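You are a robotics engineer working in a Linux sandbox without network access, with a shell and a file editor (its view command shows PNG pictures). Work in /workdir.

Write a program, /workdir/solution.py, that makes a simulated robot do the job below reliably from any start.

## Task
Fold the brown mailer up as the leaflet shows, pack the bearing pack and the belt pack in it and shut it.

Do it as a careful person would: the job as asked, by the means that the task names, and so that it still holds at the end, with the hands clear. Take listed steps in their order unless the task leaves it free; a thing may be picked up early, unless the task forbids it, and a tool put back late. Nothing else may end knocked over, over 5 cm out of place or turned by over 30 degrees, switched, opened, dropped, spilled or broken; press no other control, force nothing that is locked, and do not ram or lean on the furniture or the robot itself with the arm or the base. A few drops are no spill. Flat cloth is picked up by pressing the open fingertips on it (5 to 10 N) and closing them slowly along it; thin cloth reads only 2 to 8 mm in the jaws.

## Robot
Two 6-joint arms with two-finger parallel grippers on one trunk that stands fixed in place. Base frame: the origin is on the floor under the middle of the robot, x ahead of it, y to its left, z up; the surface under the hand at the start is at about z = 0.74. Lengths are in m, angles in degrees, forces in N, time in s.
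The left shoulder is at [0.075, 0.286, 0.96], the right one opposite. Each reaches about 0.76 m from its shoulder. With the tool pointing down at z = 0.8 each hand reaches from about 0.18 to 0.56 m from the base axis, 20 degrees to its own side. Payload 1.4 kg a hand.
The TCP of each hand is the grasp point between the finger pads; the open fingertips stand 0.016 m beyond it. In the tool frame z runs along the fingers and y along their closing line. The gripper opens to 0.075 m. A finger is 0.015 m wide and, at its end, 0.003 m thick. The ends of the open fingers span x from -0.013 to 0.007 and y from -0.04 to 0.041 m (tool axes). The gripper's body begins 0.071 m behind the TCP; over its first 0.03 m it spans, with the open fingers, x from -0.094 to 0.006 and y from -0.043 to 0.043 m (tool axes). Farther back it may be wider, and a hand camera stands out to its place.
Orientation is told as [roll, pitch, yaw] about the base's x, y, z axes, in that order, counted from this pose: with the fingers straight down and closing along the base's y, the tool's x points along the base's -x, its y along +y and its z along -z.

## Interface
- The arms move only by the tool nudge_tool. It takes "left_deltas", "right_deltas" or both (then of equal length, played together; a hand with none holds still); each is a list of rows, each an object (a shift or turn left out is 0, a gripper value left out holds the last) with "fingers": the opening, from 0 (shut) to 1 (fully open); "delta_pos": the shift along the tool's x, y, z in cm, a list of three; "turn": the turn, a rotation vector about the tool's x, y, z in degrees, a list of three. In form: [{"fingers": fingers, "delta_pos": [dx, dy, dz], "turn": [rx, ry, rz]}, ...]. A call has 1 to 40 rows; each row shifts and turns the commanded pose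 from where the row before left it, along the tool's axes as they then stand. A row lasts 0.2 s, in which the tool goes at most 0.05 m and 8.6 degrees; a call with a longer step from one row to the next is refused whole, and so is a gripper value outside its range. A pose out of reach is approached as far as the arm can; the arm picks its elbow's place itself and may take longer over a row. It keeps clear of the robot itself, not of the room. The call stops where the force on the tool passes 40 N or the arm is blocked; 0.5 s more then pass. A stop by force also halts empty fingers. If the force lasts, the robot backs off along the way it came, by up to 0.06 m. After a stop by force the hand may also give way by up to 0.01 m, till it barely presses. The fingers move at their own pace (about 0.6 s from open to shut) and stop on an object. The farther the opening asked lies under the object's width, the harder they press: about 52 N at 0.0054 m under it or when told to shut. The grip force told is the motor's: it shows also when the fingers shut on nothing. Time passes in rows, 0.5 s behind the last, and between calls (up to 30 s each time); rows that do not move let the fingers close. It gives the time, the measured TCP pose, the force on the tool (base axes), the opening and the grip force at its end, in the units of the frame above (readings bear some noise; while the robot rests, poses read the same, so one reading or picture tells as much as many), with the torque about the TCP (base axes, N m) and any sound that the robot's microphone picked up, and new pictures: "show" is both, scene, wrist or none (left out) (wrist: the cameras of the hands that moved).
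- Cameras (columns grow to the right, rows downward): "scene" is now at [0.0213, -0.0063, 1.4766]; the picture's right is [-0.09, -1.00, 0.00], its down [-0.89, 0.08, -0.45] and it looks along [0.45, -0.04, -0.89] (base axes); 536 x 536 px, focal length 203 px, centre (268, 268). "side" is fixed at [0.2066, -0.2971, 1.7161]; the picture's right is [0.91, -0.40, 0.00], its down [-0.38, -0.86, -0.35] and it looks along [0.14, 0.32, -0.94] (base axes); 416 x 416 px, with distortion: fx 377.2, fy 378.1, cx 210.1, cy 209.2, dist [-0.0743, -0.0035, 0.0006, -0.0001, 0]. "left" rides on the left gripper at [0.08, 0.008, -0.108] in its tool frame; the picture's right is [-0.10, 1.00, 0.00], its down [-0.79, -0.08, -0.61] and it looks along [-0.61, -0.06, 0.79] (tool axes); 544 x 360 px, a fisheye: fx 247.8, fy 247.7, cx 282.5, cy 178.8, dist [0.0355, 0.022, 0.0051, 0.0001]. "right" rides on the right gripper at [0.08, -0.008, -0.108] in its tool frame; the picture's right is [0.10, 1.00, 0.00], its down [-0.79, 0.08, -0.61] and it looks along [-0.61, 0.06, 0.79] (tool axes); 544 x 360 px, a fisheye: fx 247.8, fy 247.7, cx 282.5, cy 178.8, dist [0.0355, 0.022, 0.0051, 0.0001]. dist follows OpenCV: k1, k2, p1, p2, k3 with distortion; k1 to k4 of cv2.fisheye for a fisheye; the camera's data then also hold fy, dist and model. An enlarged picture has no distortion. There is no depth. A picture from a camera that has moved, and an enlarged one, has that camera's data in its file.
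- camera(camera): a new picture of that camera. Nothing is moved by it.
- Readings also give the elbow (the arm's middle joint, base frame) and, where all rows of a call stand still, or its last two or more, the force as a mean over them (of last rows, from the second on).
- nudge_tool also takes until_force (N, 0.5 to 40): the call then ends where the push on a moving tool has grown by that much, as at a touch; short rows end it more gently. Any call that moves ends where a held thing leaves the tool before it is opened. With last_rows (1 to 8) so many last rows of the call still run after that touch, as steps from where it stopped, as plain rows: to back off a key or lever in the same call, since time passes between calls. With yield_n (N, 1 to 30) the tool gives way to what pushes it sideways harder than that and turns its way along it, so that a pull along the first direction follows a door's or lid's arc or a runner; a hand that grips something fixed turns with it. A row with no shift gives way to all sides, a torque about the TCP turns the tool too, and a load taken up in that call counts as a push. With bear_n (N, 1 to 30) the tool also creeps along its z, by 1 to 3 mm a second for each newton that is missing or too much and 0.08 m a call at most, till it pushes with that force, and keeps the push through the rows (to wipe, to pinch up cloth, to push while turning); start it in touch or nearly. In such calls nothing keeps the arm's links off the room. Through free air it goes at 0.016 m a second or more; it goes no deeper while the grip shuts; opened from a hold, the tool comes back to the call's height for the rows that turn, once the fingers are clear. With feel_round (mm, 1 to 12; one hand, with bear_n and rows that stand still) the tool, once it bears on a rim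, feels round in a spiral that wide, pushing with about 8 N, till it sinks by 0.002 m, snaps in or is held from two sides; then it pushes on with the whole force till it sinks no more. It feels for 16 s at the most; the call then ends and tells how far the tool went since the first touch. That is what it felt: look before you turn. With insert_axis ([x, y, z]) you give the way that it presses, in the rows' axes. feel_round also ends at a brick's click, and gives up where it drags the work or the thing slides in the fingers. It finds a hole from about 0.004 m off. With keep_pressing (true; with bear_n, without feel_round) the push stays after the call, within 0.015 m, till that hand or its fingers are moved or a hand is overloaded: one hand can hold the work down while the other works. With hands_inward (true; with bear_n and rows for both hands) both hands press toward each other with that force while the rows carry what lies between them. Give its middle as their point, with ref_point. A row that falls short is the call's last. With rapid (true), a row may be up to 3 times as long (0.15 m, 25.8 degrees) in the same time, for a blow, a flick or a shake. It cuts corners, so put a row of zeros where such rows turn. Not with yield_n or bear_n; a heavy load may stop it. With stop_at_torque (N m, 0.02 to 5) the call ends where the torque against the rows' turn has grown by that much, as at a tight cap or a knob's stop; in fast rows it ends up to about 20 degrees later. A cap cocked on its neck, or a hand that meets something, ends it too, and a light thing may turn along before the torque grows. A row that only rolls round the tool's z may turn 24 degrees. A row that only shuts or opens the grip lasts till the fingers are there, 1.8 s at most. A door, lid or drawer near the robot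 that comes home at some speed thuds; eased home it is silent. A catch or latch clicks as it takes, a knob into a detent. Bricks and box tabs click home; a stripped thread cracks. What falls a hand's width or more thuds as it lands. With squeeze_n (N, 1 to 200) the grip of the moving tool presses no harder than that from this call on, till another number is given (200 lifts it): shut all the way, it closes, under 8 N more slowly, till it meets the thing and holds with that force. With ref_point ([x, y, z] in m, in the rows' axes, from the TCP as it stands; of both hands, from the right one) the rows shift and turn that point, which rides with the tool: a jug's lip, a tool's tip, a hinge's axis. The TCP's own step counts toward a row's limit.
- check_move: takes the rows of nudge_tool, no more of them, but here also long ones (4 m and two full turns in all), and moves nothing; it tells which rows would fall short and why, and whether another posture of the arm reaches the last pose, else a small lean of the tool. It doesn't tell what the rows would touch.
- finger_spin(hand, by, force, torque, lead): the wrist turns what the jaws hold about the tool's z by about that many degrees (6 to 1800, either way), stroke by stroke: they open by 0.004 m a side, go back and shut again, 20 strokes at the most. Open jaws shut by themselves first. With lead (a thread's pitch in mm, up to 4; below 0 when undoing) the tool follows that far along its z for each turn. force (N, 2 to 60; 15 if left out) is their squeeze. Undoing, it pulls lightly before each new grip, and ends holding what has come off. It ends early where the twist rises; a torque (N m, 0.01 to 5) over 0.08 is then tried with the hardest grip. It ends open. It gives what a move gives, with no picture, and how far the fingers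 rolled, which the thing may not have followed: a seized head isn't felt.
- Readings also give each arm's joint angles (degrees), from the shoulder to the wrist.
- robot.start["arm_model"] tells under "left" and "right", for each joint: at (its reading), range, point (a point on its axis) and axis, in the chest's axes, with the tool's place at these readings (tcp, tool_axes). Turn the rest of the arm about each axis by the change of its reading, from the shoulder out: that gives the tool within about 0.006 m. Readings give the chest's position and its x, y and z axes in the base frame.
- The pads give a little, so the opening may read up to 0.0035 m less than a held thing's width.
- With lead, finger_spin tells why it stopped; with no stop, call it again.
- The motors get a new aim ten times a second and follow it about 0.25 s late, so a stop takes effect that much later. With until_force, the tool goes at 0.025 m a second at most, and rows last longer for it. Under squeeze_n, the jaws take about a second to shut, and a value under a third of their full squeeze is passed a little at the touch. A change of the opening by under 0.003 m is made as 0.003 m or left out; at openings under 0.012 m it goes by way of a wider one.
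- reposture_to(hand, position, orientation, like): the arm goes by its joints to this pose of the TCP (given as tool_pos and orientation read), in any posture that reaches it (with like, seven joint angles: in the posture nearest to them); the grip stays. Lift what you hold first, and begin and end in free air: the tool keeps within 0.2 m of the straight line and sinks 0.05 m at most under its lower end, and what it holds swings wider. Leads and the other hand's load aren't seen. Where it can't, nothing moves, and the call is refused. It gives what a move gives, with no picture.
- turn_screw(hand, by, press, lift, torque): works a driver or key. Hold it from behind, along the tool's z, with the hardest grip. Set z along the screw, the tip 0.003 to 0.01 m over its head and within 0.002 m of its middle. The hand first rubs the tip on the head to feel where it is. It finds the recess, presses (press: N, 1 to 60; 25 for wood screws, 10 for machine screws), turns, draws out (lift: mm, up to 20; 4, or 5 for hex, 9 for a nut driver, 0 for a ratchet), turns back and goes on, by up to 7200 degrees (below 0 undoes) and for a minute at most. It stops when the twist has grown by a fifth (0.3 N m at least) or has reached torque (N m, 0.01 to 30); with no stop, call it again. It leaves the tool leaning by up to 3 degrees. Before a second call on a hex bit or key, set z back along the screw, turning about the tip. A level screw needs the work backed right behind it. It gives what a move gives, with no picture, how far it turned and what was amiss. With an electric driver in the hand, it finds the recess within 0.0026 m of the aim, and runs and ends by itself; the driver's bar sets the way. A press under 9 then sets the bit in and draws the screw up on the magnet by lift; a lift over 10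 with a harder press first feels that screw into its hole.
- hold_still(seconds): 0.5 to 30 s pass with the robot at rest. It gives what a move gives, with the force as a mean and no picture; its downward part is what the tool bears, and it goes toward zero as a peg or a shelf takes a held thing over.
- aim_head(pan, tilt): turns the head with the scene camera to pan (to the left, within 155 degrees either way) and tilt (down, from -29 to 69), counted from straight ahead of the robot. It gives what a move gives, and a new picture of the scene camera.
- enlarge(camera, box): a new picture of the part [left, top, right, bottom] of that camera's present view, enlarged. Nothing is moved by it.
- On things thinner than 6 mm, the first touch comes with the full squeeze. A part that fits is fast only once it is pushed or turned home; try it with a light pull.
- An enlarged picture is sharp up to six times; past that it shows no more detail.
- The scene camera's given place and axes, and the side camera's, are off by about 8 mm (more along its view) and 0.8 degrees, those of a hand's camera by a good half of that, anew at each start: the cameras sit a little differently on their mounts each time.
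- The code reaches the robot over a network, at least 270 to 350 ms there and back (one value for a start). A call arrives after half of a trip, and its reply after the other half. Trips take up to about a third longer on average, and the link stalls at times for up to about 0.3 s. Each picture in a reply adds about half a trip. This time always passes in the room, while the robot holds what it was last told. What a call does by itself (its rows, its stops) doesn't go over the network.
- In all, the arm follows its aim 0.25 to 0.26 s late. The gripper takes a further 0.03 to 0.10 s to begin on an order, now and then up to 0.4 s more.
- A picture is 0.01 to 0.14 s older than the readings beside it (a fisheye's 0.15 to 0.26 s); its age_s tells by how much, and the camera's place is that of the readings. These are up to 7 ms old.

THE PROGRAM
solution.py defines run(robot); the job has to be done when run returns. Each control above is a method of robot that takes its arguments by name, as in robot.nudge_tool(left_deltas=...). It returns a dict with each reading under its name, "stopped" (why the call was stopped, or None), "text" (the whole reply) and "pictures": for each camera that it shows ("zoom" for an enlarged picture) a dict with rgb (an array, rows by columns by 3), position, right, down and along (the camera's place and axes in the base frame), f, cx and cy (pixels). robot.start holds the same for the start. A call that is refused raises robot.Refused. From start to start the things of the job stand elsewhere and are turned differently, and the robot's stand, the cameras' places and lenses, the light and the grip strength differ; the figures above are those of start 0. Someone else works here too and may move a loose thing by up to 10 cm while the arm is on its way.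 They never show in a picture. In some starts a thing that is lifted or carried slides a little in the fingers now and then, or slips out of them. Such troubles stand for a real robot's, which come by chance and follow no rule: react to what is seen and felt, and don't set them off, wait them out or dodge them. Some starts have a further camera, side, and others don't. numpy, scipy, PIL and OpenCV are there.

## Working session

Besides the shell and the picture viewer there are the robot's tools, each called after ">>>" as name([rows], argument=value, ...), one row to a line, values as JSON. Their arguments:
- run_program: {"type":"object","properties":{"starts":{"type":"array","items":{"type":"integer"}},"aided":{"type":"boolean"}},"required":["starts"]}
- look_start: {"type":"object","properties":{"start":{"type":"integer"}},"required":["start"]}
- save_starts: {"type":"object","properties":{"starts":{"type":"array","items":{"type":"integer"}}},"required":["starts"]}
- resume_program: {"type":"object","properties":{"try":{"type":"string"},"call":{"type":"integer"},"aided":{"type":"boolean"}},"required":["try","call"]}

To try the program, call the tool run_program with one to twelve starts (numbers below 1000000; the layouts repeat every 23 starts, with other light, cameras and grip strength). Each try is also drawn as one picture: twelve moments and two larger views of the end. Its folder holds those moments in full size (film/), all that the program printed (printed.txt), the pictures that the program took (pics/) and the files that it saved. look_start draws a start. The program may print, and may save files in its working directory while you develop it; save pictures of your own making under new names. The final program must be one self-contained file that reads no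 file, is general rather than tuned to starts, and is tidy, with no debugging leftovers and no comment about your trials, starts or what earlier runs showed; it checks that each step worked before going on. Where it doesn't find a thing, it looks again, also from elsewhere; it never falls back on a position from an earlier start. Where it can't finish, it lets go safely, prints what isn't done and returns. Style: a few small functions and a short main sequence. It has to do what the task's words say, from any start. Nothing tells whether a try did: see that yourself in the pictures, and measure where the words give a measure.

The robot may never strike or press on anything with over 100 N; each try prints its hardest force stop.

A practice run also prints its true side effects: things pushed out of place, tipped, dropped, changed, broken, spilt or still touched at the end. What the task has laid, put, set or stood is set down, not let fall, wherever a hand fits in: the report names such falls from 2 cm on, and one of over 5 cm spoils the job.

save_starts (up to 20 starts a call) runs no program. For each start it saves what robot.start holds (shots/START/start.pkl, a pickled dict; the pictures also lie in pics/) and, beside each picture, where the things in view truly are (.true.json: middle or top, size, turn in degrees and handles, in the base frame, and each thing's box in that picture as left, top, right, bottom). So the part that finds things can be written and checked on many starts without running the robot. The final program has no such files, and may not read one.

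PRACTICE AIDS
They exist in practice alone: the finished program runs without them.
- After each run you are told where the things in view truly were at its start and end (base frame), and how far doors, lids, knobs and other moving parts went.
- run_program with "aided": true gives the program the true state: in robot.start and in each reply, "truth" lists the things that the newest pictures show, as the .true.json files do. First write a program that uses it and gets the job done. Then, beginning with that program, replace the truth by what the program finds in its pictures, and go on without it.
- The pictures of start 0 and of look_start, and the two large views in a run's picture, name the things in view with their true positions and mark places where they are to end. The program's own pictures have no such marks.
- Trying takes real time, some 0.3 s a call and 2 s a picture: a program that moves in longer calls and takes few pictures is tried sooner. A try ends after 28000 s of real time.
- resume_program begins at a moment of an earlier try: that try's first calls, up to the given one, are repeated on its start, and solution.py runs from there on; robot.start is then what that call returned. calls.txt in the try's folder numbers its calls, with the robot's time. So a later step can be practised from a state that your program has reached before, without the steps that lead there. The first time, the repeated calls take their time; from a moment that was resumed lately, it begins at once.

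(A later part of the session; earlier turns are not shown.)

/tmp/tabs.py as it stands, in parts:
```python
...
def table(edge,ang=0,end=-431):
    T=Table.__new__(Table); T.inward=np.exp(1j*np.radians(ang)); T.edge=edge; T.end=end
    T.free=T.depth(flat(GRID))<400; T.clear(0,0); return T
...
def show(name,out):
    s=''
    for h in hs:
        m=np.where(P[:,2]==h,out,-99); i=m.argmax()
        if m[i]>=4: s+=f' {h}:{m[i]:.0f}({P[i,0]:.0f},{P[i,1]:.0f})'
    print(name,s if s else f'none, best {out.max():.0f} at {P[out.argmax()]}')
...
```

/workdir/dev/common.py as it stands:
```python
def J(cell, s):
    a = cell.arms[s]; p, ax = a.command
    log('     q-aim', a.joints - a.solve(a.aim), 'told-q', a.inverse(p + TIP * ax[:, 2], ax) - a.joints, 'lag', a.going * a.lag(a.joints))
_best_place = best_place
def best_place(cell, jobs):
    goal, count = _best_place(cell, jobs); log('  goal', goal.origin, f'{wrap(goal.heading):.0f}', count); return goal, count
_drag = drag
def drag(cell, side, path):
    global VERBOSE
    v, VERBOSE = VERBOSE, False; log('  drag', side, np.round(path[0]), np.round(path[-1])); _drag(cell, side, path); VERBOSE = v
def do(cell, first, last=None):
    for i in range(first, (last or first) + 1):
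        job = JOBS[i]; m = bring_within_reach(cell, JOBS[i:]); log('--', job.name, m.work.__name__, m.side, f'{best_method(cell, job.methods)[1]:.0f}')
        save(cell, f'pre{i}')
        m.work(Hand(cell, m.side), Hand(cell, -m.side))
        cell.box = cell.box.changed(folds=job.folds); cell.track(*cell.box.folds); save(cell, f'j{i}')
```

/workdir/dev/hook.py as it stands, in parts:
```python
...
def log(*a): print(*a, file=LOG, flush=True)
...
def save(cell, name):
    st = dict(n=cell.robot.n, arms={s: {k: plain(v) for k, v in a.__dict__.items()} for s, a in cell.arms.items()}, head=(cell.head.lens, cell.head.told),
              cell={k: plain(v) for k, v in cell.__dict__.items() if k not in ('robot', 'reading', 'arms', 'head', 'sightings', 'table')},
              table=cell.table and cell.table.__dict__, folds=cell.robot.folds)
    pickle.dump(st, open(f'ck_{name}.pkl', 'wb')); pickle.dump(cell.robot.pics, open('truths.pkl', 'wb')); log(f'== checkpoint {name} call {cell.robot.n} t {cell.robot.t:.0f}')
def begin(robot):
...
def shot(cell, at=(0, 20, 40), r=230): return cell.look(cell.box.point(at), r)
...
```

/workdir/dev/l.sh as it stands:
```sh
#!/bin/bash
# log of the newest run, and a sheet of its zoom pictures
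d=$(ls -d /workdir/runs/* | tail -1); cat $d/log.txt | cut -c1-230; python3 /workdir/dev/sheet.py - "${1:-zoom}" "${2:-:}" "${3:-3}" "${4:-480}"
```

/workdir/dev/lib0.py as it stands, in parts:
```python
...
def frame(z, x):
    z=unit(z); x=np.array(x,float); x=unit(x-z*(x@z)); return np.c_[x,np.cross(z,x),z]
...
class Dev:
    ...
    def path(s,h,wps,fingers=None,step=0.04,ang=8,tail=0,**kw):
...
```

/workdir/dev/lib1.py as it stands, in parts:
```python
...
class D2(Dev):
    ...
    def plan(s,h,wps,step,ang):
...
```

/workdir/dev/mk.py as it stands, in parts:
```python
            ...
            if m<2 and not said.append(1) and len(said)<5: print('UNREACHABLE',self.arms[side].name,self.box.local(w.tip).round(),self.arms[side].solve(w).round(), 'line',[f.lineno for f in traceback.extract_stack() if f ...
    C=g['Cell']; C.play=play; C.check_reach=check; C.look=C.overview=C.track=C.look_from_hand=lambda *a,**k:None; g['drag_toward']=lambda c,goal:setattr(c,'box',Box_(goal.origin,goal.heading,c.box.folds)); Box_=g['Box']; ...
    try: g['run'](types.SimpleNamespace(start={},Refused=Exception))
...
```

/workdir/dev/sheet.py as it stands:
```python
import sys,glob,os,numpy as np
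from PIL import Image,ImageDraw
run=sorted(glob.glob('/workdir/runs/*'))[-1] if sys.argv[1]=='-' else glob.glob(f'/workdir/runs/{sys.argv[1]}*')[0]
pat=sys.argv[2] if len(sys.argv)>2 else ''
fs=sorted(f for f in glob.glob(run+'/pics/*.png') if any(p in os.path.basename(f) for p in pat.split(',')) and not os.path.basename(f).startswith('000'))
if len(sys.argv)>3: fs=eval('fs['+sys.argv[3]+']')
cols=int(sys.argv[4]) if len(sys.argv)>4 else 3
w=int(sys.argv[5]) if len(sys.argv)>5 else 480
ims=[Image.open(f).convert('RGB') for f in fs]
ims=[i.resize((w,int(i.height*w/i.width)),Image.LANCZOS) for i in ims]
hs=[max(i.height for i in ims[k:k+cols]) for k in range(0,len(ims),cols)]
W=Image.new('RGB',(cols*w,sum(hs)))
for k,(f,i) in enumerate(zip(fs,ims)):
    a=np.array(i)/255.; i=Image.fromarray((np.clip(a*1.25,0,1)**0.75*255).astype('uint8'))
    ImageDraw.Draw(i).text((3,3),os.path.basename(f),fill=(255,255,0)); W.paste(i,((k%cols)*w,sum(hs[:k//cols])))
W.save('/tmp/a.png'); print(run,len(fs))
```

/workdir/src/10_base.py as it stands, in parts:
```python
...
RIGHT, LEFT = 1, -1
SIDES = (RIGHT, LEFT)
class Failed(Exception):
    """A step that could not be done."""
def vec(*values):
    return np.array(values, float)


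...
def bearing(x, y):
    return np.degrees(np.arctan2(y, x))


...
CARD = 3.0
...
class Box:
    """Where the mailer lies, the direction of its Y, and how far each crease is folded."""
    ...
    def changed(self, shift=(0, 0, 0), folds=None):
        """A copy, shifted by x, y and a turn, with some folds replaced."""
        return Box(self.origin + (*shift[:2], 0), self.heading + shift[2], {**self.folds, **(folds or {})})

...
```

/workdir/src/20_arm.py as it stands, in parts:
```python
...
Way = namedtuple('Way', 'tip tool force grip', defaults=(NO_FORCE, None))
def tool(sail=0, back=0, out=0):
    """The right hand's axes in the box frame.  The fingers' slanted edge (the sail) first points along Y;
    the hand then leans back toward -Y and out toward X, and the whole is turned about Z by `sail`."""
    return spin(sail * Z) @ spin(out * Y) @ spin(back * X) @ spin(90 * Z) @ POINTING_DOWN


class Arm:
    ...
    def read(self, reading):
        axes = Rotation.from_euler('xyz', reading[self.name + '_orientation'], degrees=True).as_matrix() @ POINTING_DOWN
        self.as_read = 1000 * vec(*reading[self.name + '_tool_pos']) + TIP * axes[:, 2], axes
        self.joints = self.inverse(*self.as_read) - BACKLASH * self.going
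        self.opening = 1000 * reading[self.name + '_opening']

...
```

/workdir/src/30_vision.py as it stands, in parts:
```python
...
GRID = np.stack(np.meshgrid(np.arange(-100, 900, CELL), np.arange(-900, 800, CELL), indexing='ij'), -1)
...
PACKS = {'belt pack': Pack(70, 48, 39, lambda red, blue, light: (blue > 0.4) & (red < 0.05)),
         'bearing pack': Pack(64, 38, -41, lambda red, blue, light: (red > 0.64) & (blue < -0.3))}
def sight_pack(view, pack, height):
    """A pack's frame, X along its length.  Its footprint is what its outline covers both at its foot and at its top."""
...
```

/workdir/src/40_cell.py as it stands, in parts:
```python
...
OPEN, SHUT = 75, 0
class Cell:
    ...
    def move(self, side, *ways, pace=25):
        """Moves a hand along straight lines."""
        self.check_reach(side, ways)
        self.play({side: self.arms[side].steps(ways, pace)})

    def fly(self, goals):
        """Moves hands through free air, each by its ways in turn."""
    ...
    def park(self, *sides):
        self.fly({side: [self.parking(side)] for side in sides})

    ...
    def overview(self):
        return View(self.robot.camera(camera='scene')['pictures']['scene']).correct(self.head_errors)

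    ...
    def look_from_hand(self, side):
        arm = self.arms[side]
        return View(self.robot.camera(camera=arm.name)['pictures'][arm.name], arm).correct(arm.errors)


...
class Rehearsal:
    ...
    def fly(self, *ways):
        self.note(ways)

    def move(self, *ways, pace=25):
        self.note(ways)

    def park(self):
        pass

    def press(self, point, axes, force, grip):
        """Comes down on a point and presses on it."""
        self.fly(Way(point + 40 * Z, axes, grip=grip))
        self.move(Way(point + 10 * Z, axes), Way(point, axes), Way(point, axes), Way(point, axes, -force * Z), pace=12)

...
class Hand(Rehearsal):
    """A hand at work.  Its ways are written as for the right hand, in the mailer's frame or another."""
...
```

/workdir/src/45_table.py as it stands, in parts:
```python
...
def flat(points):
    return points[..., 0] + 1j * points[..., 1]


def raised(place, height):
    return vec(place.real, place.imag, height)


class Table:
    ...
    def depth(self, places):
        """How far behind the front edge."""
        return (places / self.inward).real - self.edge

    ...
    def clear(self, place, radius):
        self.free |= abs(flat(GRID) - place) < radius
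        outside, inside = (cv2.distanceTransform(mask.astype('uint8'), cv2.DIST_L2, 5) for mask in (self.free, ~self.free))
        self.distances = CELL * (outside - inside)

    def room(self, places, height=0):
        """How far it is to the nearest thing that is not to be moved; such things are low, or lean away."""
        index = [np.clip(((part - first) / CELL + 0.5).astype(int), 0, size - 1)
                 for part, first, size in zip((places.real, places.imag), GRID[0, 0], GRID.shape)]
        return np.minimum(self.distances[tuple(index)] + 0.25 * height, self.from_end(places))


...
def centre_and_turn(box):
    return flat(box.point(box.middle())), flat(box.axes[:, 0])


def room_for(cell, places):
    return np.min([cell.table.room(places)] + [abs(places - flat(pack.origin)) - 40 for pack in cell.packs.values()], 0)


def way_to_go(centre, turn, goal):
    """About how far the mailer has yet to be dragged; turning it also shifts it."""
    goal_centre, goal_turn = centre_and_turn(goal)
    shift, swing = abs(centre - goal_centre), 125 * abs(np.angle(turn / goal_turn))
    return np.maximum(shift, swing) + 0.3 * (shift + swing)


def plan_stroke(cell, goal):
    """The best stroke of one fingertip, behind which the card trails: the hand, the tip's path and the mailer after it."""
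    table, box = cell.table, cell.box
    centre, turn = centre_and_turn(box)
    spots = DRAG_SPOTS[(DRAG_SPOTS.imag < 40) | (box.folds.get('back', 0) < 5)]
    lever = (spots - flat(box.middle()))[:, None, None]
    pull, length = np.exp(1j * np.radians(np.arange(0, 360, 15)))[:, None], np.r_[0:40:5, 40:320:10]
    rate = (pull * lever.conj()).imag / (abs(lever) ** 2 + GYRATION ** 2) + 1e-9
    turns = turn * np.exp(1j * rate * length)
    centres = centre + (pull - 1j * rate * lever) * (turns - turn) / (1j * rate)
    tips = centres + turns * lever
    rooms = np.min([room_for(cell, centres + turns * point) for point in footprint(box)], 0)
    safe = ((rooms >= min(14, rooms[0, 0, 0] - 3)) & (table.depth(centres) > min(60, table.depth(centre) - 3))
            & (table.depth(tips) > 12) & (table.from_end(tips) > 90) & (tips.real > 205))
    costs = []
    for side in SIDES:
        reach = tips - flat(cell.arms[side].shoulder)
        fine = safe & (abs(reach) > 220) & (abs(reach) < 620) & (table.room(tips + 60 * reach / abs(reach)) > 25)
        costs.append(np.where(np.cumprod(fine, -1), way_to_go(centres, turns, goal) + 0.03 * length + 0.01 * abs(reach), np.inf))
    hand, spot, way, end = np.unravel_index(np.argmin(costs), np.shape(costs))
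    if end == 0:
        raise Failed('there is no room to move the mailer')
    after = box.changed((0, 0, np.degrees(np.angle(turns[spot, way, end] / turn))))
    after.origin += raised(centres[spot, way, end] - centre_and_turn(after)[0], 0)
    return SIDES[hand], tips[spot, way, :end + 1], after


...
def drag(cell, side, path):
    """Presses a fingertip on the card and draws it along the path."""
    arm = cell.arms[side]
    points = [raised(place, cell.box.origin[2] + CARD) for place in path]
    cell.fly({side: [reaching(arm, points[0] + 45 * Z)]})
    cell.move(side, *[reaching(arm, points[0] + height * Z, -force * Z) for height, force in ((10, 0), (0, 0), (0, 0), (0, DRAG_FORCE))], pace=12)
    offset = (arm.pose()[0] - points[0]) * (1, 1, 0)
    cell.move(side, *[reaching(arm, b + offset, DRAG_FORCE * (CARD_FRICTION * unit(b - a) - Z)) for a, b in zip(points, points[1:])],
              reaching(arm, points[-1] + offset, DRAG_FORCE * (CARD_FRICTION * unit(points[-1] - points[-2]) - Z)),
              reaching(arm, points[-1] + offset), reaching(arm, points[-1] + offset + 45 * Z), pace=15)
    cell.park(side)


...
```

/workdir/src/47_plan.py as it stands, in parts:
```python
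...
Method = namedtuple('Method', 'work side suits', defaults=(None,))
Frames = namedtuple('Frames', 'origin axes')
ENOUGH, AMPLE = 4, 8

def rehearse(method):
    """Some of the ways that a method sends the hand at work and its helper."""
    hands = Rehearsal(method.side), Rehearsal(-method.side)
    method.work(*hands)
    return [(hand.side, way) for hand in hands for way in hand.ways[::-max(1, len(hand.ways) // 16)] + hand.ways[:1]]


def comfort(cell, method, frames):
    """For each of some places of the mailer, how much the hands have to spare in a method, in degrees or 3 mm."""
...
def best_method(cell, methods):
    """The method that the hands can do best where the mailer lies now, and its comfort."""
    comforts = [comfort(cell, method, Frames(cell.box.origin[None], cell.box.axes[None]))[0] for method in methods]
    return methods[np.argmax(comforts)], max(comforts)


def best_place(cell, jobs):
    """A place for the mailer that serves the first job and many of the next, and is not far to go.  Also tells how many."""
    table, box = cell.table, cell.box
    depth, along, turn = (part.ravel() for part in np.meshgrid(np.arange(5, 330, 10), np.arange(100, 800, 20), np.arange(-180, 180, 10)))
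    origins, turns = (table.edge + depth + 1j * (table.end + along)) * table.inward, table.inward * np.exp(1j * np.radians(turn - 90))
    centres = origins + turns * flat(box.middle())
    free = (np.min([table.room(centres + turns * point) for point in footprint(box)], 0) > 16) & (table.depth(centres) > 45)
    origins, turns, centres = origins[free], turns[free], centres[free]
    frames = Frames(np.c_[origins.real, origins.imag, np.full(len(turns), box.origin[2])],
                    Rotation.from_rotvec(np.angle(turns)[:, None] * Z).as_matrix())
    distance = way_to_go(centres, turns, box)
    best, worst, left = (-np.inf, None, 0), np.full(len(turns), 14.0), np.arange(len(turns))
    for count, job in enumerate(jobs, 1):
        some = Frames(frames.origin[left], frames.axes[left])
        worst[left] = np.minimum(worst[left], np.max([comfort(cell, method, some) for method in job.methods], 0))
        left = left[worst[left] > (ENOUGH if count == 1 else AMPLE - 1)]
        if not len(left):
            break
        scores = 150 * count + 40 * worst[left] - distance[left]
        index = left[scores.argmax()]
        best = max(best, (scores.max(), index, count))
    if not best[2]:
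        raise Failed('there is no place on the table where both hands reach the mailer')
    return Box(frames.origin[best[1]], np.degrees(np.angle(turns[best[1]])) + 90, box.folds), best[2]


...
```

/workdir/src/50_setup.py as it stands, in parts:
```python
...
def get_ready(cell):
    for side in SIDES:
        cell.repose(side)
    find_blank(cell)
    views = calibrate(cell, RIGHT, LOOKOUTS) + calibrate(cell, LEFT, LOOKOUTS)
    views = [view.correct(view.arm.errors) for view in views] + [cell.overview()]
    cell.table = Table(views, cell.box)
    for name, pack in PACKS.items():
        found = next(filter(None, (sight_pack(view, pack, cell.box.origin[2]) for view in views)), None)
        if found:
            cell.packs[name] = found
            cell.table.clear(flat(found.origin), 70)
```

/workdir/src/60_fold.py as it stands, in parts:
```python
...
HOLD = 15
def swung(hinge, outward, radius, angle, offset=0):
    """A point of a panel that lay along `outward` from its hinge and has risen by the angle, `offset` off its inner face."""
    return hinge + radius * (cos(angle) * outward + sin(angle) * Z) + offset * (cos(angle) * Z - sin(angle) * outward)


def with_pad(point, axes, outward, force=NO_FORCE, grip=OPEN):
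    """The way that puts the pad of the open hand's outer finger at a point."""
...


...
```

```bash
cd /workdir; cat > src/70_packs.py <<'EOF'
# ---------------------------------------------------------------- the packs
# A pack is gripped across its width, with the hand leaning along its length.

LEANS = (0, 20, 38)


def over_pack(lean, height, grip=None):
    return Way(vec(0, 0, height), tool(90, lean), grip=grip)


def reach_down(lean):
    return lambda hand, helper=None: hand.move(over_pack(lean, 70, OPEN), over_pack(lean, 8))


def grasp_frame(cell, name, side, lean):
    """The pack's frame, turned end for end if that suits the hand better, and the hand's comfort there."""
    frames = [cell.packs[name].changed((0, 0, turn)) for turn in (0, 180)]
    comforts = comfort(cell, Method(reach_down(lean), side), stacked(frames))
    return frames[comforts.argmax()], comforts.max()


def find_packs(cell, views, names):
    """Notes where those of the named packs lie that the views show.  Tells whether they showed all."""
    found = {name: next(filter(None, (sight_pack(view, PACKS[name], cell.box.origin[2]) for view in views)), None) for name in names}
    for name in filter(found.get, names):
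        cell.packs[name] = found[name]
        cell.table.clear(flat(found[name].origin), 70)
    return all(found.values())


def check_hold(hand, name):
    if abs(hand.arm.opening - PACKS[name].width) > 7:
        raise Failed(f'the {name} is not in the hand')


def pick_up(cell, name, side, lean):
    """Goes over the pack till the hand's camera shows it right below, and lifts it."""
    for _ in range(4):
        hand = Hand(cell, side, grasp_frame(cell, name, side, lean)[0])
        hand.fly(over_pack(lean, 70, OPEN))
        if not find_packs(cell, [cell.look_from_hand(side)], [name]):
            raise Failed(f'the {name} is not where it was')
        if np.linalg.norm(cell.packs[name].origin - hand.frame.origin) < 25:
            break
    hand = Hand(cell, side, grasp_frame(cell, name, side, lean)[0])
    hand.move(over_pack(lean, 35), over_pack(lean, 20), over_pack(lean, 3), over_pack(lean, 3), pace=12)
    hand.move(over_pack(lean, 3, SHUT), over_pack(lean, 3))
    check_hold(hand, name)
    hand.move(over_pack(lean, 40))


def set_down(hand, name, lean, height):
    """Carries the held pack over the origin of the hand's frame, at a height, and lowers it there."""
    hand.fly(over_pack(lean, height))
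    check_hold(hand, name)
    hand.move(over_pack(lean, 15), over_pack(lean, 2), over_pack(lean, 2), pace=12)
    hand.move(over_pack(lean, 2, PACKS[name].width + 12), over_pack(lean, 2))
    hand.move(over_pack(lean, 90))
    hand.cell.packs[name] = hand.frame


def put_aside(cell, name, route):
    """Moves a pack to a free spot as far as need be from the mailer's route."""
    places = flat(GRID[::5, ::5]).ravel()
    others = [abs(places - flat(pack.origin)) - 50 for other, pack in cell.packs.items() if other != name]
    places = places[(np.min([cell.table.room(places), *others], 0) > 50) & (cell.table.depth(places) > 45)]
    worth = np.minimum(abs(places[:, None] - route).min(1), 400) - 0.1 * abs(places - flat(cell.packs[name].origin))
    plans = []
    for side in SIDES:
        frames = frames_at(cell, places, side * unit_turn(flat(cell.arms[side].shoulder) - places))
        for lean in LEANS:
            ease = np.minimum(comfort(cell, Method(reach_down(lean), side), frames), grasp_frame(cell, name, side, lean)[1])
            scores = np.where(ease > ENOUGH, worth + 4 * np.minimum(ease, 10) - lean / 2, -np.inf)
            plans.append((scores.max(), side, lean, frame_of(frames, scores.argmax())))
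    score, side, lean, spot = max(plans, key=lambda plan: plan[0])
    if score > abs(flat(cell.packs[name].origin) - route).min() + 60:
        pick_up(cell, name, side, lean)
        set_down(Hand(cell, side, spot), name, lean, 40)
        cell.park(side)


def make_room(cell, jobs):
    """Puts aside the packs that lie where the flat blank has to go."""
    trial, route = copy.copy(cell), [centre_and_turn(cell.box)[0]]
    trial.packs = {}
    while jobs:
        goal, count = best_place(trial, jobs)
        route.append(centre_and_turn(goal)[0])
        trial.box, jobs = goal.changed(folds={name: fold for job in jobs[:count] for name, fold in job.folds.items()}), jobs[count:]
    for name, pack in list(cell.packs.items()):
        if abs(flat(pack.origin) - np.array(route)).min() < 320:
            put_aside(cell, name, np.array(route))


EOF
python3 - <<'EOF'
p='/workdir/src/47_plan.py'; s=open(p).read()
s=s.replace('''def rehearse(method):''','''def stacked(boxes):
    return Frames(np.array([box.origin for box in boxes]), np.array([box.axes for box in boxes]))


def frames_at(cell, places, turns):
    """Frames on the table at the places, with their X along the turns."""
    return Frames(np.c_[places.real, places.imag, np.full(len(places), cell.box.origin[2])],
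                  Rotation.from_rotvec(np.angle(turns)[:, None] * Z).as_matrix())


def frame_of(frames, index):
    return Box(frames.origin[index], bearing(*frames.axes[index, :2, 1]))


def rehearse(method):''')
s=s.replace("Frames(cell.box.origin[None], cell.box.axes[None])","stacked([cell.box])")
a=s.index("    origins, turns, centres = origins[free]"); b=s.index("    for count, job in")
s=s[:a]+'''    frames, distance = frames_at(cell, origins[free], turns[free]), way_to_go(centres[free], turns[free], box)
    best, worst, left = (-np.inf, None, 0), np.full(free.sum(), 14.0), np.arange(free.sum())
'''+s[b:]
s=s.replace("table.room(centres + turns * point)","room_for(cell, centres + turns * point)")
s=s.replace("Box(frames.origin[best[1]], np.degrees(np.angle(turns[best[1]])) + 90, box.folds), best[2]","frame_of(frames, best[1]).changed(folds=box.folds), best[2]")
open(p,'w').write(s)
p='/workdir/src/70_packs.py'; s=open(p).read()
s=s.replace("side * unit_turn(flat(cell.arms[side].shoulder) - places)","side * (flat(cell.arms[side].shoulder) - places)")
open(p,'w').write(s)
p='/workdir/src/50_setup.py'; s=open(p).read()
a=s.index("    for name, pack in PACKS.items():")
s=s[:a]+"    find_packs(cell, views, PACKS)\n\n\n"
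open(p,'w').write(s)
p='/workdir/src/45_table.py'; s=open(p).read()
s=s.replace("np.r_[0:40:5, 40:320:10]","np.r_[0:320:10]")
s=s.replace("points = [raised(place, cell.box.origin[2] + CARD) for place in path]","points = [raised(place, cell.box.origin[2] + CARD) for place in (*path, 1.6 * path[-1] - 0.6 * path[-2])]")
open(p,'w').write(s)
p='/workdir/dev/mk.py'; s=open(p).read()
s=s.replace("g['save']=g['J']=","g['find_packs']=lambda *a:True; g['save']=g['J']=g['check_hold']=")
open(p,'w').write(s)
EOF
cat > dev/x.py <<'EOF'
def run(robot):
    cell = begin(robot)
    make_room(cell, JOBS); log({k: (v.origin, v.heading) for k, v in cell.packs.items()}); cell.overview(); save(cell, 'room')
    do(cell, 0, 1)
EOF
python3 dev/mk.py dev/x.py 032 cal; cat /tmp/log.txt
```

```text
resume 032_start0 call 27
dry run: worst margin [np.float64(7.275532788807755), ('right', array([325., 218.,  90.]))]
  goal [317.5 -32.  740.3] 40 1
  goal [437.7  47.6 740.3] 10 3
{'belt pack': (array([ 695. , -330. ,  740.3]), np.float64(-92.70487598573565)), 'bearing pack': (array([305. , 420. , 740.3]), np.float64(116.09542415738832))}
  goal [317.5 -32.  740.3] 40 1
-- lift the lid lift_lid_by_its_edge -1 15
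  goal [437.7  47.6 740.3] 10 3
-- lift the front wall lift_front_wall 1 13
```

```bash
cd /workdir; sed -i 's/min(1), 400) - 0.1/min(1), 335) - 0.1/; s/route)).min() < 320/route)).min() < 295/; s/route).min() + 60:/route).min() + 20:/' src/70_packs.py; python3 dev/mk.py dev/x.py 032 cal; grep pack /tmp/log.txt
```

```text
resume 032_start0 call 27
dry run: worst margin [np.float64(13.332743595892396), ('right', array([ 22., -97.,   7.]))]
{'belt pack': (array([ 665. , -315. ,  740.3]), np.float64(-91.42026554639905)), 'bearing pack': (array([305. , 345. , 740.3]), np.float64(100.40771131249006))}
```

>>> resume_program(try="032_start0", call=27, aided=true)

```text
start 0: the program crashed; ended at 225 s after 67 calls; force stops 1, the hardest at 40 N; side effects: none; picture: runs/037_start0/film.png
truly, at the start (base frame, m): brown mailer middle [0.391, -0.078, 0.741], turned -73.0 degrees; bearing pack middle [0.341, 0.198, 0.748], turned -30.0 degrees; brown mailer inside top [0.395, -0.077, 0.743], turned -73.0 degrees; belt pack middle [0.318, -0.303, 0.748], turned -83.0 degrees; brown mailer right front ear middle [0.347, -0.205, 0.741], turned to -0.0 degrees (shut 90.0, open 0.0); brown mailer left front ear middle [0.283, 0.001, 0.741], turned to -0.0 degrees (shut 90.0, open 0.0); brown mailer left inner wall middle [0.337, 0.095, 0.741], turned to 0.0 degrees (shut 90.0, open 0.0); brown mailer left wall top middle [0.347, 0.065, 0.741], turned to 0.0 degrees (shut 90.0, open 0.0); brown mailer right outer wall middle [0.426, -0.19, 0.741], turned to -0.0 degrees (shut 90.0, open 0.0); brown mailer right wall top middle [0.436, -0.221, 0.741], turned to 0.0 degrees (shut 90.0, open 0.0); brown mailer left outer wall middle [0.356,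 0.034, 0.741], turned to -0.0 degrees (shut 90.0, open 0.0); brown mailer front wall middle [0.314, -0.102, 0.741], turned to 0.0 degrees (shut 90.0, open 0.0); brown mailer right inner wall middle [0.445, -0.252, 0.741], turned to 0.0 degrees (shut 90.0, open 0.0); brown mailer left back ear middle [0.436, 0.049, 0.741], turned to 0.0 degrees (shut 90.0, open 0.0); brown mailer right back ear middle [0.5, -0.157, 0.741], turned to 0.0 degrees (shut 90.0, open 0.0); brown mailer back wall middle [0.469, -0.054, 0.741], turned to -0.0 degrees (shut 90.0, open 0.0)
truly, at the end (base frame, m): brown mailer middle [0.398, 0.086, 0.742], turned -66.0 degrees; bearing pack middle [0.301, 0.347, 0.748], turned 11.0 degrees; brown mailer inside top [0.402, 0.087, 0.743], turned -66.0 degrees; belt pack middle [0.671, -0.308, 0.748], turned -1.0 degrees; brown mailer left inner wall middle [0.325, 0.252, 0.742], turned to 0.2 degrees (shut 90.0, open 0.0); brown mailer left wall top middle [0.338, 0.223, 0.742], turned to 0.1 degrees (shut 90.0, open 0.0); brown mailer left front ear middle [0.281, 0.152, 0.742], turned to 0.1 degrees (shut 90.0, open 0.0); brown mailer left outer wall middle [0.351, 0.193, 0.742], turned to 0.0 degrees (shut 90.0, open 0.0); brown mailer left back ear middle [0.428, 0.217, 0.742], turned to 0.1 degrees (shut 90.0, open 0.0); silicone sock middle [0.323, 0.498, 0.75], turned -90.0 degrees; brown mailer front wall middle [0.324, 0.053, 0.742], turned to 0.1 degrees (shut 90.0, open 0.0); brown mailer left lid wing middle [0.506, 0.241, 0.742], turned to 0.3 degrees (shut 90.0, open 0.0); brown mailer right front ear middle [0.369, -0.045, 0.742], turned to 0.2 degrees (shut 90.0, open 0.0); brown mailer back wall middle [0.473, 0.119, 0.741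], turned to -0.0 degrees (shut 90.0, open 0.0); brown mailer right inner wall middle [0.472, -0.08, 0.742], turned to 0.1 degrees (shut 90.0, open 0.0); scrap tray middle [0.563, 0.368, 0.751], turned -90.0 degrees
truly, parts that move: brown mailer right front ear turns from 90 (shut) to 0 (open) degrees: -0 at the start, -0 to 0.2 on the way, 0.2 at the end; brown mailer left front ear turns from 90 (shut) to 0 (open) degrees: -0 at the start, -0 to 0.1 on the way, 0.1 at the end; brown mailer left inner wall turns from 90 (shut) to 0 (open) degrees: 0 at the start, 0 to 0.2 on the way, 0.2 at the end; brown mailer left wall top turns from 90 (shut) to 0 (open) degrees: 0 at the start, -0.1 to 0.1 on the way, 0.1 at the end; brown mailer right outer wall turns from 90 (shut) to 0 (open) degrees: -0 at the start, -0.1 to -0 on the way, 0 at the end; brown mailer right wall top turns from 90 (shut) to 0 (open) degrees: 0 at the start, -0.1 to 0 on the way, -0.1 at the end; brown mailer left outer wall turns from 90 (shut) to 0 (open) degrees: -0 at the start, -0 to 0.2 on the way, 0 at the end; brown mailer front wall turns from 90 (shut) to 0 (open) degrees: 0 at the start, 0 to 0.1 on the way, 0.1 at the end
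Traceback (most recent call last):
  File "solution.py", line 1252, in run
    do(cell, 0, 1)
    ~~^^^^^^^^^^^^
  File "solution.py", line 1247, in do
    m.work(Hand(cell, m.side), Hand(cell, -m.side))
    ~~~~~~^^^^^^^^^^^^^^^^^^^^^^^^^^^^^^^^^^^^^^^^^
  File "solution.py", line 1021, in lift_front_wall
    hand.move(behind_front_wall(20))
    ~~~~~~~~~^^^^^^^^^^^^^^^^^^^^^^^
  File "solution.py", line 680, in move
    self.cell.move(self.side, *self.placed(ways), pace=pace)
    ~~~~~~~~~~~~~~^^^^^^^^^^^^^^^^^^^^^^^^^^^^^^^^^^^^^^^^^^
  File "solution.py", line 563, in move
    self.play({side: self.arms[side].steps(ways, pace)})
    ~~~~~~~~~^^^^^^^^^^^^^^^^^^^^^^^^^^^^^^^^^^^^^^^^^^^
  File "solution.py", line 1196, in play
    _play(self, steps, **kw)
    ~~~~~^^^^^^^^^^^^^^^^^^^
  File "solution.py", line 554, in play
    raise Failed(f'a move was cut short: {reply["stopped"] or "out of reach"}')
<run_path>.Failed: a move was cut short: stopped in row 5 (right hand): the force on the tool passed its limit at 40 N (the readings are from after the stop); the commanded pose is now the measured one
```

```bash
cd /workdir; dev/l.sh zoom : 4 380 | cut -c1-170
```

```text
  goal [317.5 -32.  740.3] 40 1
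  goal [437.7  47.6 740.3] 10 3
28 55s r aim [ 191. -136.   70.] err [ 1.2  0.1 -0. ] F [1. 0. 2.] o 75.2
  [29] TRUE [0.391, -0.078, 0.741] 17.0 tilt 0 
30 59s r aim [ 190. -136.    3.] err [0.5 0.8 2. ] F [-0. -0.  4.] o 75.2
31 60s r aim [ 190. -136.    3.] err [0.5 0.9 2. ] F [1. 1. 4.] o 47.2
32 62s r aim [ 190. -136.   40.] err [ 1.6 -3.   1. ] F [ 1.  0. -4.] o 47.2
33 66s r aim [302. 194.  40.] err [ 0.8 -2.4 -6. ] F [ -6. -13.   1.] o 47.2
34 68s r aim [302. 194.   2.] err [1.2 1.1 2.8] F [-0.  1.  3.] o 47.2
35 70s r aim [302. 194.   2.] err [1.2 1.9 2.2] F [-1.  1.  4.] o 60.0
36 72s r aim [302. 194.  90.] err [ 0.4 -0.7 -0.2] F [-2. -0. -3.] o 60.0
37 76s r aim [ 160. -223.  190.] err [-1.2  1.7  5.8] F [2. 3. 2.] o 60.0
38 78s l aim [-276.   34.   70.] err [ 0.9 -3.4 -1.6] F [-4. -5.  0.] o 75.2
  [39] TRUE [0.391, -0.078, 0.741] 17.0 tilt 0 
40 81s l aim [-278.   33.    3.] err [0.8 0.6 1.2] F [0. 2. 2.] o 75.2
41 83s l aim [-278.   33.    3.] err [0.5 0.5 0.9] F [-1. -2.  4.] o 36.8
42 85s l aim [-278.   33.   40.] err [-1.3 -1.3  0.9] F [ 0.  1. -4.] o 36.8
43 88s l aim [-434.   41.   40.] err [-0.7  0.8  0.3] F [ 1.  4. -2.] o 36.8
44 90s l aim [-434.   41.    2.] err [-0.8 -1.   1.5] F [ 1. -0.  7.] o 36.8
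45 93s l aim [-434.   41.    2.] err [-0.3 -1.4  1.9] F [ 0. -0. -0.] o 50.0
46 95s l aim [-434.   41.   90.] err [-2.4 -1.9  0.5] F [ 1. -0. -3.] o 50.0
47 97s l aim [-414.  -49.  190.] err [-2.5 -0.9  1.6] F [-0.  3.  2.] o 50.0
{'belt pack': (array([ 665. , -315. ,  740.3]), np.float64(-91.42026554639905)), 'bearing pack': (array([305. , 345. , 740.3]), np.float64(100.40771131249006))}
  [48] TRUE [0.391, -0.078, 0.741] 17.0 tilt 0 
== checkpoint room call 48 t 97
  goal [317.5 -32.  740.3] 40 1
  drag -1 (549-66j) (454+35j)
  [53] TRUE [0.31, -0.016, 0.742] 26.0 tilt 0 
  seen [311.3 -20.  740.3] 25.2 
  drag 1 (361-196j) (401-196j)
  [58] TRUE [0.325, -0.019, 0.742] 30.0 tilt 0 
  seen [326.8 -23.5 740.3] 29.5 
  drag -1 (279+122j) (246+100j)
  [63] TRUE [0.308, -0.035, 0.742] 34.0 tilt 0 
  seen [309.8 -39.2 740.3] 33.6 
-- lift the lid lift_lid_by_its_edge -1 9
== checkpoint pre0 call 63 t 138
64 143s r aim [ 0. 15. 45.] err [-0.7 -0.7 -1.6] F [-0. -7.  1.] o 50.4
65 146s r aim [ 0. 15.  5.] err [-0.2 -5.9 -0.3] F [ 1.  0. 24.] o 50.0
66 149s l aim [-10. 254.  44.] err [-2.4 -1.8 -5.9] F [-9. -7.  1.] o 40.0
67 152s l aim [-10. 254.   4.] err [-0.5 -1.6  1.3] F [2. 3. 8.] o 40.0
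68 154s l aim [-10. 245.   4.] err [ 1.1 -4.2  1.6] F [ 3.  8. -1.] o 40.4
69 159s l aim [-10. 105. 203.] err [-2.6 -8.3 -3.1] F [9. 5. 3.] o 40.0
70 161s l aim [-10. 206. 126.] err [-0.5 -1.2  1.1] F [-8. -6. -2.] o 40.0
71 163s l aim [-28. 216. 193.] err [ 1.2 -1.4 -0.9] F [-0. -0. -3.] o 40.0
72 166s l aim [-330.  117.  190.] err [ 1.5  3.  -0.7] F [5. 3. 3.] o 40.0
73 169s r aim [40. 15. 62.] err [-1.9  1.   0.4] F [-1. -1. -3.] o 50.4
74 174s r aim [ 170. -215.  190.] err [ 0.9 -1.2 -0.3] F [1. 3. 2.] o 50.4
  [75] TRUE [0.308, -0.035, 0.741] 34.0 tilt 0 
  seen [310.  -38.9 740.3] 33.5 back=-0
== checkpoint j0 call 75 t 174
  goal [397.8  87.7 740.3] 20 3
  drag -1 (285-55j) (371+79j)
  [80] TRUE [0.37, 0.063, 0.742] 31.0 tilt 0 
  seen [372.4  58.  740.3] 30.9 back=-0
  drag -1 (311+161j) (356+200j)
  [85] TRUE [0.397, 0.087, 0.742] 24.0 tilt 0 
  seen [399.6  81.4 740.3] 23.2 back=-0
-- lift the front wall lift_front_wall 1 12
== checkpoint pre1 call 85 t 202
86 208s r aim [  22. -124.   14.] err [ 4.3 -2.9 -2.7] F [1. 0. 2.] o 0.0
87 211s l aim [-25.  40.  50.] err [ 0.1 -3.3 -0.7] F [-5. -4.  2.] o 75.2
88 214s l aim [-25.  40.  10.] err [-0.9 -3.6  1.7] F [-2. -1.  9.] o 74.8
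89 216s l aim [-25.  44.  14.] err [ 2.3  5.6 -1.3] F [-5. -6.  4.] o 75.2
  !! 90 stopped in row 5 (right hand): the force on the tool passed its limit at 40 N (the readings are from after the stop); the commanded pose is now the measured one [
/workdir/runs/037_start0 6
```

View /workdir/runs/037_start0/film.png

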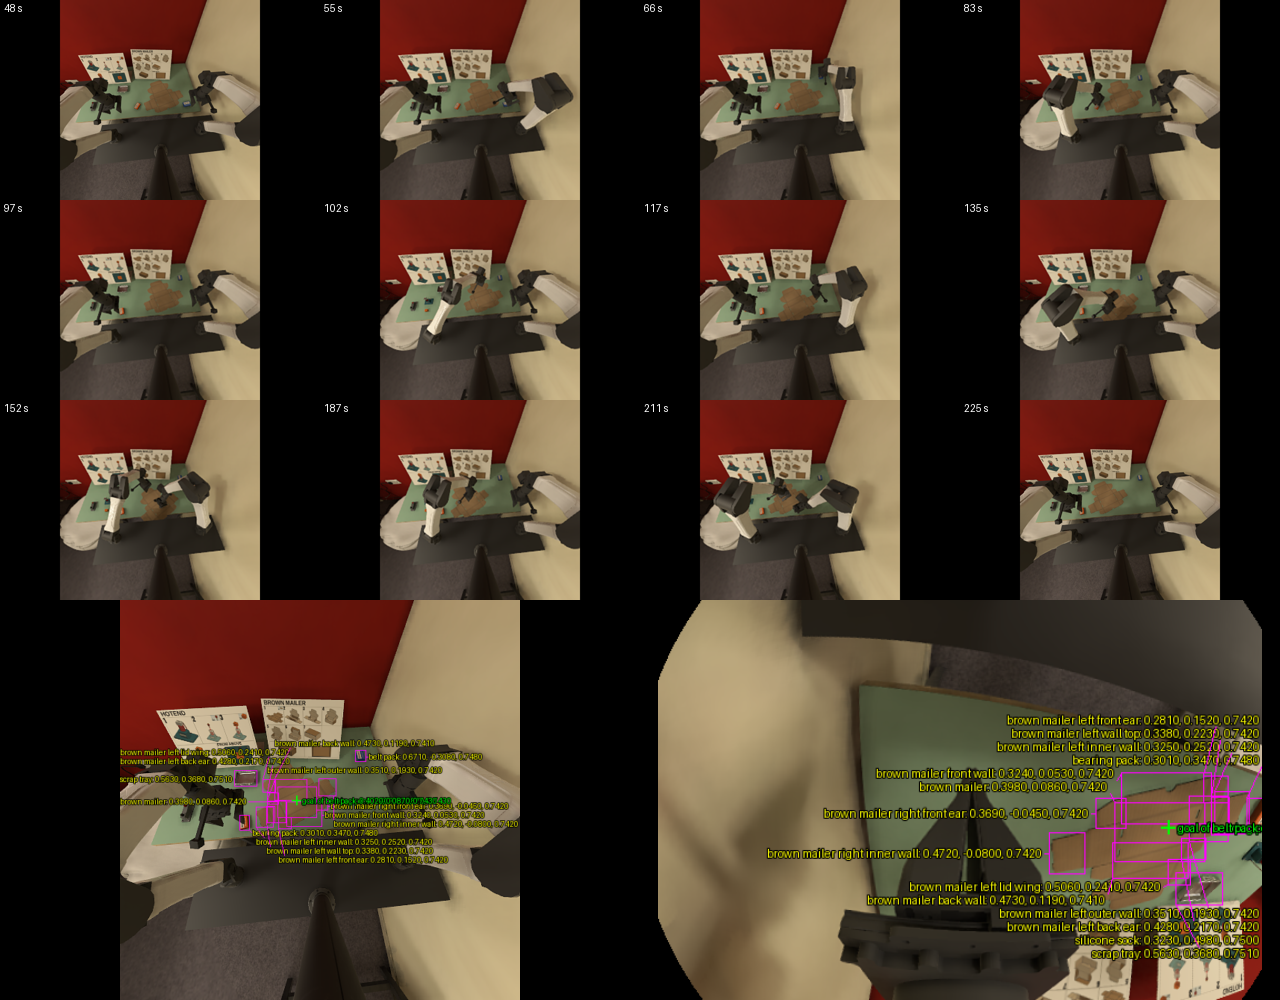

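```bash
cd /workdir; cat > dev/x.py <<'EOF'
def run(robot):
    cell = begin(robot)
    hand, holder = Hand(cell, LEFT), Hand(cell, RIGHT)
    holder.press(vec(0, 15, 5), tool(90, 35), HOLD, 50)
    hinge, outward, radius, axes = vec(10, 52.5, 1.5), Y, 212, tool(90, 15, 8)
    def on_edge(angle, push, lift):
        return with_pad(swung(hinge, outward, radius, angle), axes, outward, swung(0, outward, -push, angle, lift), 40)
    def pics(): cell.look_from_hand(LEFT); shot(cell, (0, 200, 30), 130)
    hand.press(with_pad(hinge + (radius + 9) * outward, axes, outward, grip=40).tip, axes, 3, 40); pics()
    hand.move(*[on_edge(0, push, lift) for push, lift in ((1.5, -3), (3, -3), (4, -3), (4, -2), (4, -1), (4, 0))]); pics()
    for part in (np.r_[1:6:2], np.r_[7:14:2], np.r_[15:31:5], np.r_[35:71:5]):
        hand.move(*[on_edge(angle, np.interp(angle, (15, 50), (4, 1)), min(0.8, angle / 16)) for angle in part]); pics()
EOF
python3 dev/mk.py dev/x.py 037 pre0
```

```text
resume 037_start0 call 63
dry run: worst margin [np.float64(14.843611942855489), ('left', array([-10., 254.,  44.]))]
```

>>> resume_program(try="037_start0", call=63, aided=true)

```text
start 0: the program ran to its end; ended at 169 s after 21 calls; force stops 0; side effects: spares box is still touched; picture: runs/038_start0/film.png
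truly, at the start (base frame, m): brown mailer middle [0.391, -0.078, 0.741], turned -73.0 degrees; bearing pack middle [0.341, 0.198, 0.748], turned -30.0 degrees; brown mailer inside top [0.395, -0.077, 0.743], turned -73.0 degrees; belt pack middle [0.318, -0.303, 0.748], turned -83.0 degrees; brown mailer right front ear middle [0.347, -0.205, 0.741], turned to -0.0 degrees (shut 90.0, open 0.0); brown mailer left front ear middle [0.283, 0.001, 0.741], turned to -0.0 degrees (shut 90.0, open 0.0); brown mailer left inner wall middle [0.337, 0.095, 0.741], turned to 0.0 degrees (shut 90.0, open 0.0); brown mailer left wall top middle [0.347, 0.065, 0.741], turned to 0.0 degrees (shut 90.0, open 0.0); brown mailer right outer wall middle [0.426, -0.19, 0.741], turned to -0.0 degrees (shut 90.0, open 0.0); brown mailer right wall top middle [0.436, -0.221, 0.741], turned to 0.0 degrees (shut 90.0, open 0.0); brown mailer left outer wall middle [0.356, 0.034, 0.741], turned to -0.0 degrees (shut 90.0, open 0.0); brown mailer front wall middle [0.314, -0.102, 0.741], turned to 0.0 degrees (shut 90.0, open 0.0); brown mailer right inner wall middle [0.445, -0.252, 0.741], turned to 0.0 degrees (shut 90.0, open 0.0); brown mailer left back ear middle [0.436, 0.049, 0.741], turned to 0.0 degrees (shut 90.0, open 0.0); brown mailer right back ear middle [0.5, -0.157, 0.741], turned to 0.0 degrees (shut 90.0, open 0.0); brown mailer back wall middle [0.469, -0.054, 0.741], turned to -0.0 degrees (shut 90.0, open 0.0)
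truly, at the end (base frame, m): brown mailer middle [0.308, -0.035, 0.741], turned -56.0 degrees; bearing pack middle [0.301, 0.347, 0.748], turned 11.0 degrees; brown mailer inside top [0.312, -0.032, 0.743], turned -56.0 degrees; belt pack middle [0.671, -0.308, 0.748], turned -1.0 degrees; brown mailer back wall middle [0.376, 0.011, 0.742], turned to 0.0 degrees (shut 90.0, open 0.0); brown mailer front wall middle [0.241, -0.08, 0.742], turned to 0.1 degrees (shut 90.0, open 0.0); brown mailer right outer wall middle [0.374, -0.132, 0.742], turned to 0.0 degrees (shut 90.0, open 0.0); brown mailer right back ear middle [0.435, -0.079, 0.742], turned to 0.3 degrees (shut 90.0, open 0.0); brown mailer left outer wall middle [0.242, 0.063, 0.742], turned to 0.1 degrees (shut 90.0, open 0.0); brown mailer right front ear middle [0.302, -0.169, 0.742], turned to 0.0 degrees (shut 90.0, open 0.0); brown mailer left back ear middle [0.314, 0.1, 0.742], turned to 0.1 degrees (shut 90.0, open 0.0); brown mailer right wall top middle [0.392, -0.159, 0.742], turned to -0.1 degrees (shut 90.0, open 0.0); brown mailer left front ear middle [0.181, 0.01, 0.742], turned to 0.1 degrees (shut 90.0, open 0.0); brown mailer lid middle [0.442, 0.056, 0.742], turned to 0.4 degrees (shut 90.0, open 0.0); brown mailer left wall top middle [0.224, 0.09, 0.742], turned to -0.1 degrees (shut 90.0, open 0.0); brown mailer right inner wall middle [0.41, -0.185, 0.742], turned to 0.1 degrees (shut 90.0, open 0.0)
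truly, parts that move: brown mailer right front ear turns from 90 (shut) to 0 (open) degrees: -0 at the start, -0 to -0 on the way, 0 at the end; brown mailer left front ear turns from 90 (shut) to 0 (open) degrees: -0 at the start, -0 to 0.1 on the way, 0.1 at the end; brown mailer left inner wall turns from 90 (shut) to 0 (open) degrees: 0 at the start, 0 to 0.2 on the way, 0.2 at the end; brown mailer left wall top turns from 90 (shut) to 0 (open) degrees: 0 at the start, -0.1 to 0 on the way, -0.1 at the end; brown mailer right outer wall turns from 90 (shut) to 0 (open) degrees: -0 at the start, -0.1 to -0 on the way, 0 at the end; brown mailer right wall top turns from 90 (shut) to 0 (open) degrees: 0 at the start, -0.1 to 0 on the way, -0.1 at the end; brown mailer left outer wall turns from 90 (shut) to 0 (open) degrees: -0 at the start, -0 to 0.2 on the way, 0.1 at the end; brown mailer front wall turns from 90 (shut) to 0 (open) degrees: 0 at the start, 0 to 0.1 on the way, 0.1 at the end
```

```bash
cd /workdir; dev/l.sh "left" : 3 480 | cut -c1-170 | awk '!s[$0]++' | grep -v '[13579]\] TRUE'
```

```text
64 143s r aim [ 0. 15. 45.] err [-0.9 -0.2 -0.5] F [-0. -7.  1.] o 50.4
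65 146s r aim [ 0. 15.  5.] err [ 0.5 -5.5 -0.5] F [ 2.  0. 24.] o 50.0
66 149s l aim [-10. 254.  44.] err [-2.9 -2.7 -7.2] F [-8. -7.  1.] o 40.0
67 152s l aim [-10. 254.   4.] err [-0.5 -0.7  1.2] F [5. 3. 9.] o 40.0
  [68] TRUE [0.308, -0.035, 0.741] 34.0 tilt 0 
70 155s l aim [-10. 245.   4.] err [ 1.3 -4.1  1.7] F [3. 8. 0.] o 40.4
  [72] TRUE [0.308, -0.035, 0.741] 34.0 tilt 0 
73 158s l aim [-10. 244.  23.] err [ 0.9 -4.  -7.4] F [-1.  7. -4.] o 40.4
  [74] TRUE [0.308, -0.035, 0.741] 34.0 tilt 0 
76 161s l aim [-10. 239.  52.] err [ 0.5 -3.4 -5.1] F [-1.  6. -3.] o 40.4
  [78] TRUE [0.308, -0.035, 0.741] 34.0 tilt 0 back=6 lid=7
79 164s l aim [-10. 216. 110.] err [ -2.9 -18.9  -3.6] F [ 6.  5. -1.] o 40.0
  [80] TRUE [0.308, -0.035, 0.741] 34.0 tilt 0 
82 168s l aim [-10. 105. 203.] err [-2.3 -5.9 -7. ] F [11.  6.  3.] o 40.0
  [84] TRUE [0.308, -0.035, 0.741] 34.0 tilt 0 
/workdir/runs/038_start0 6
```

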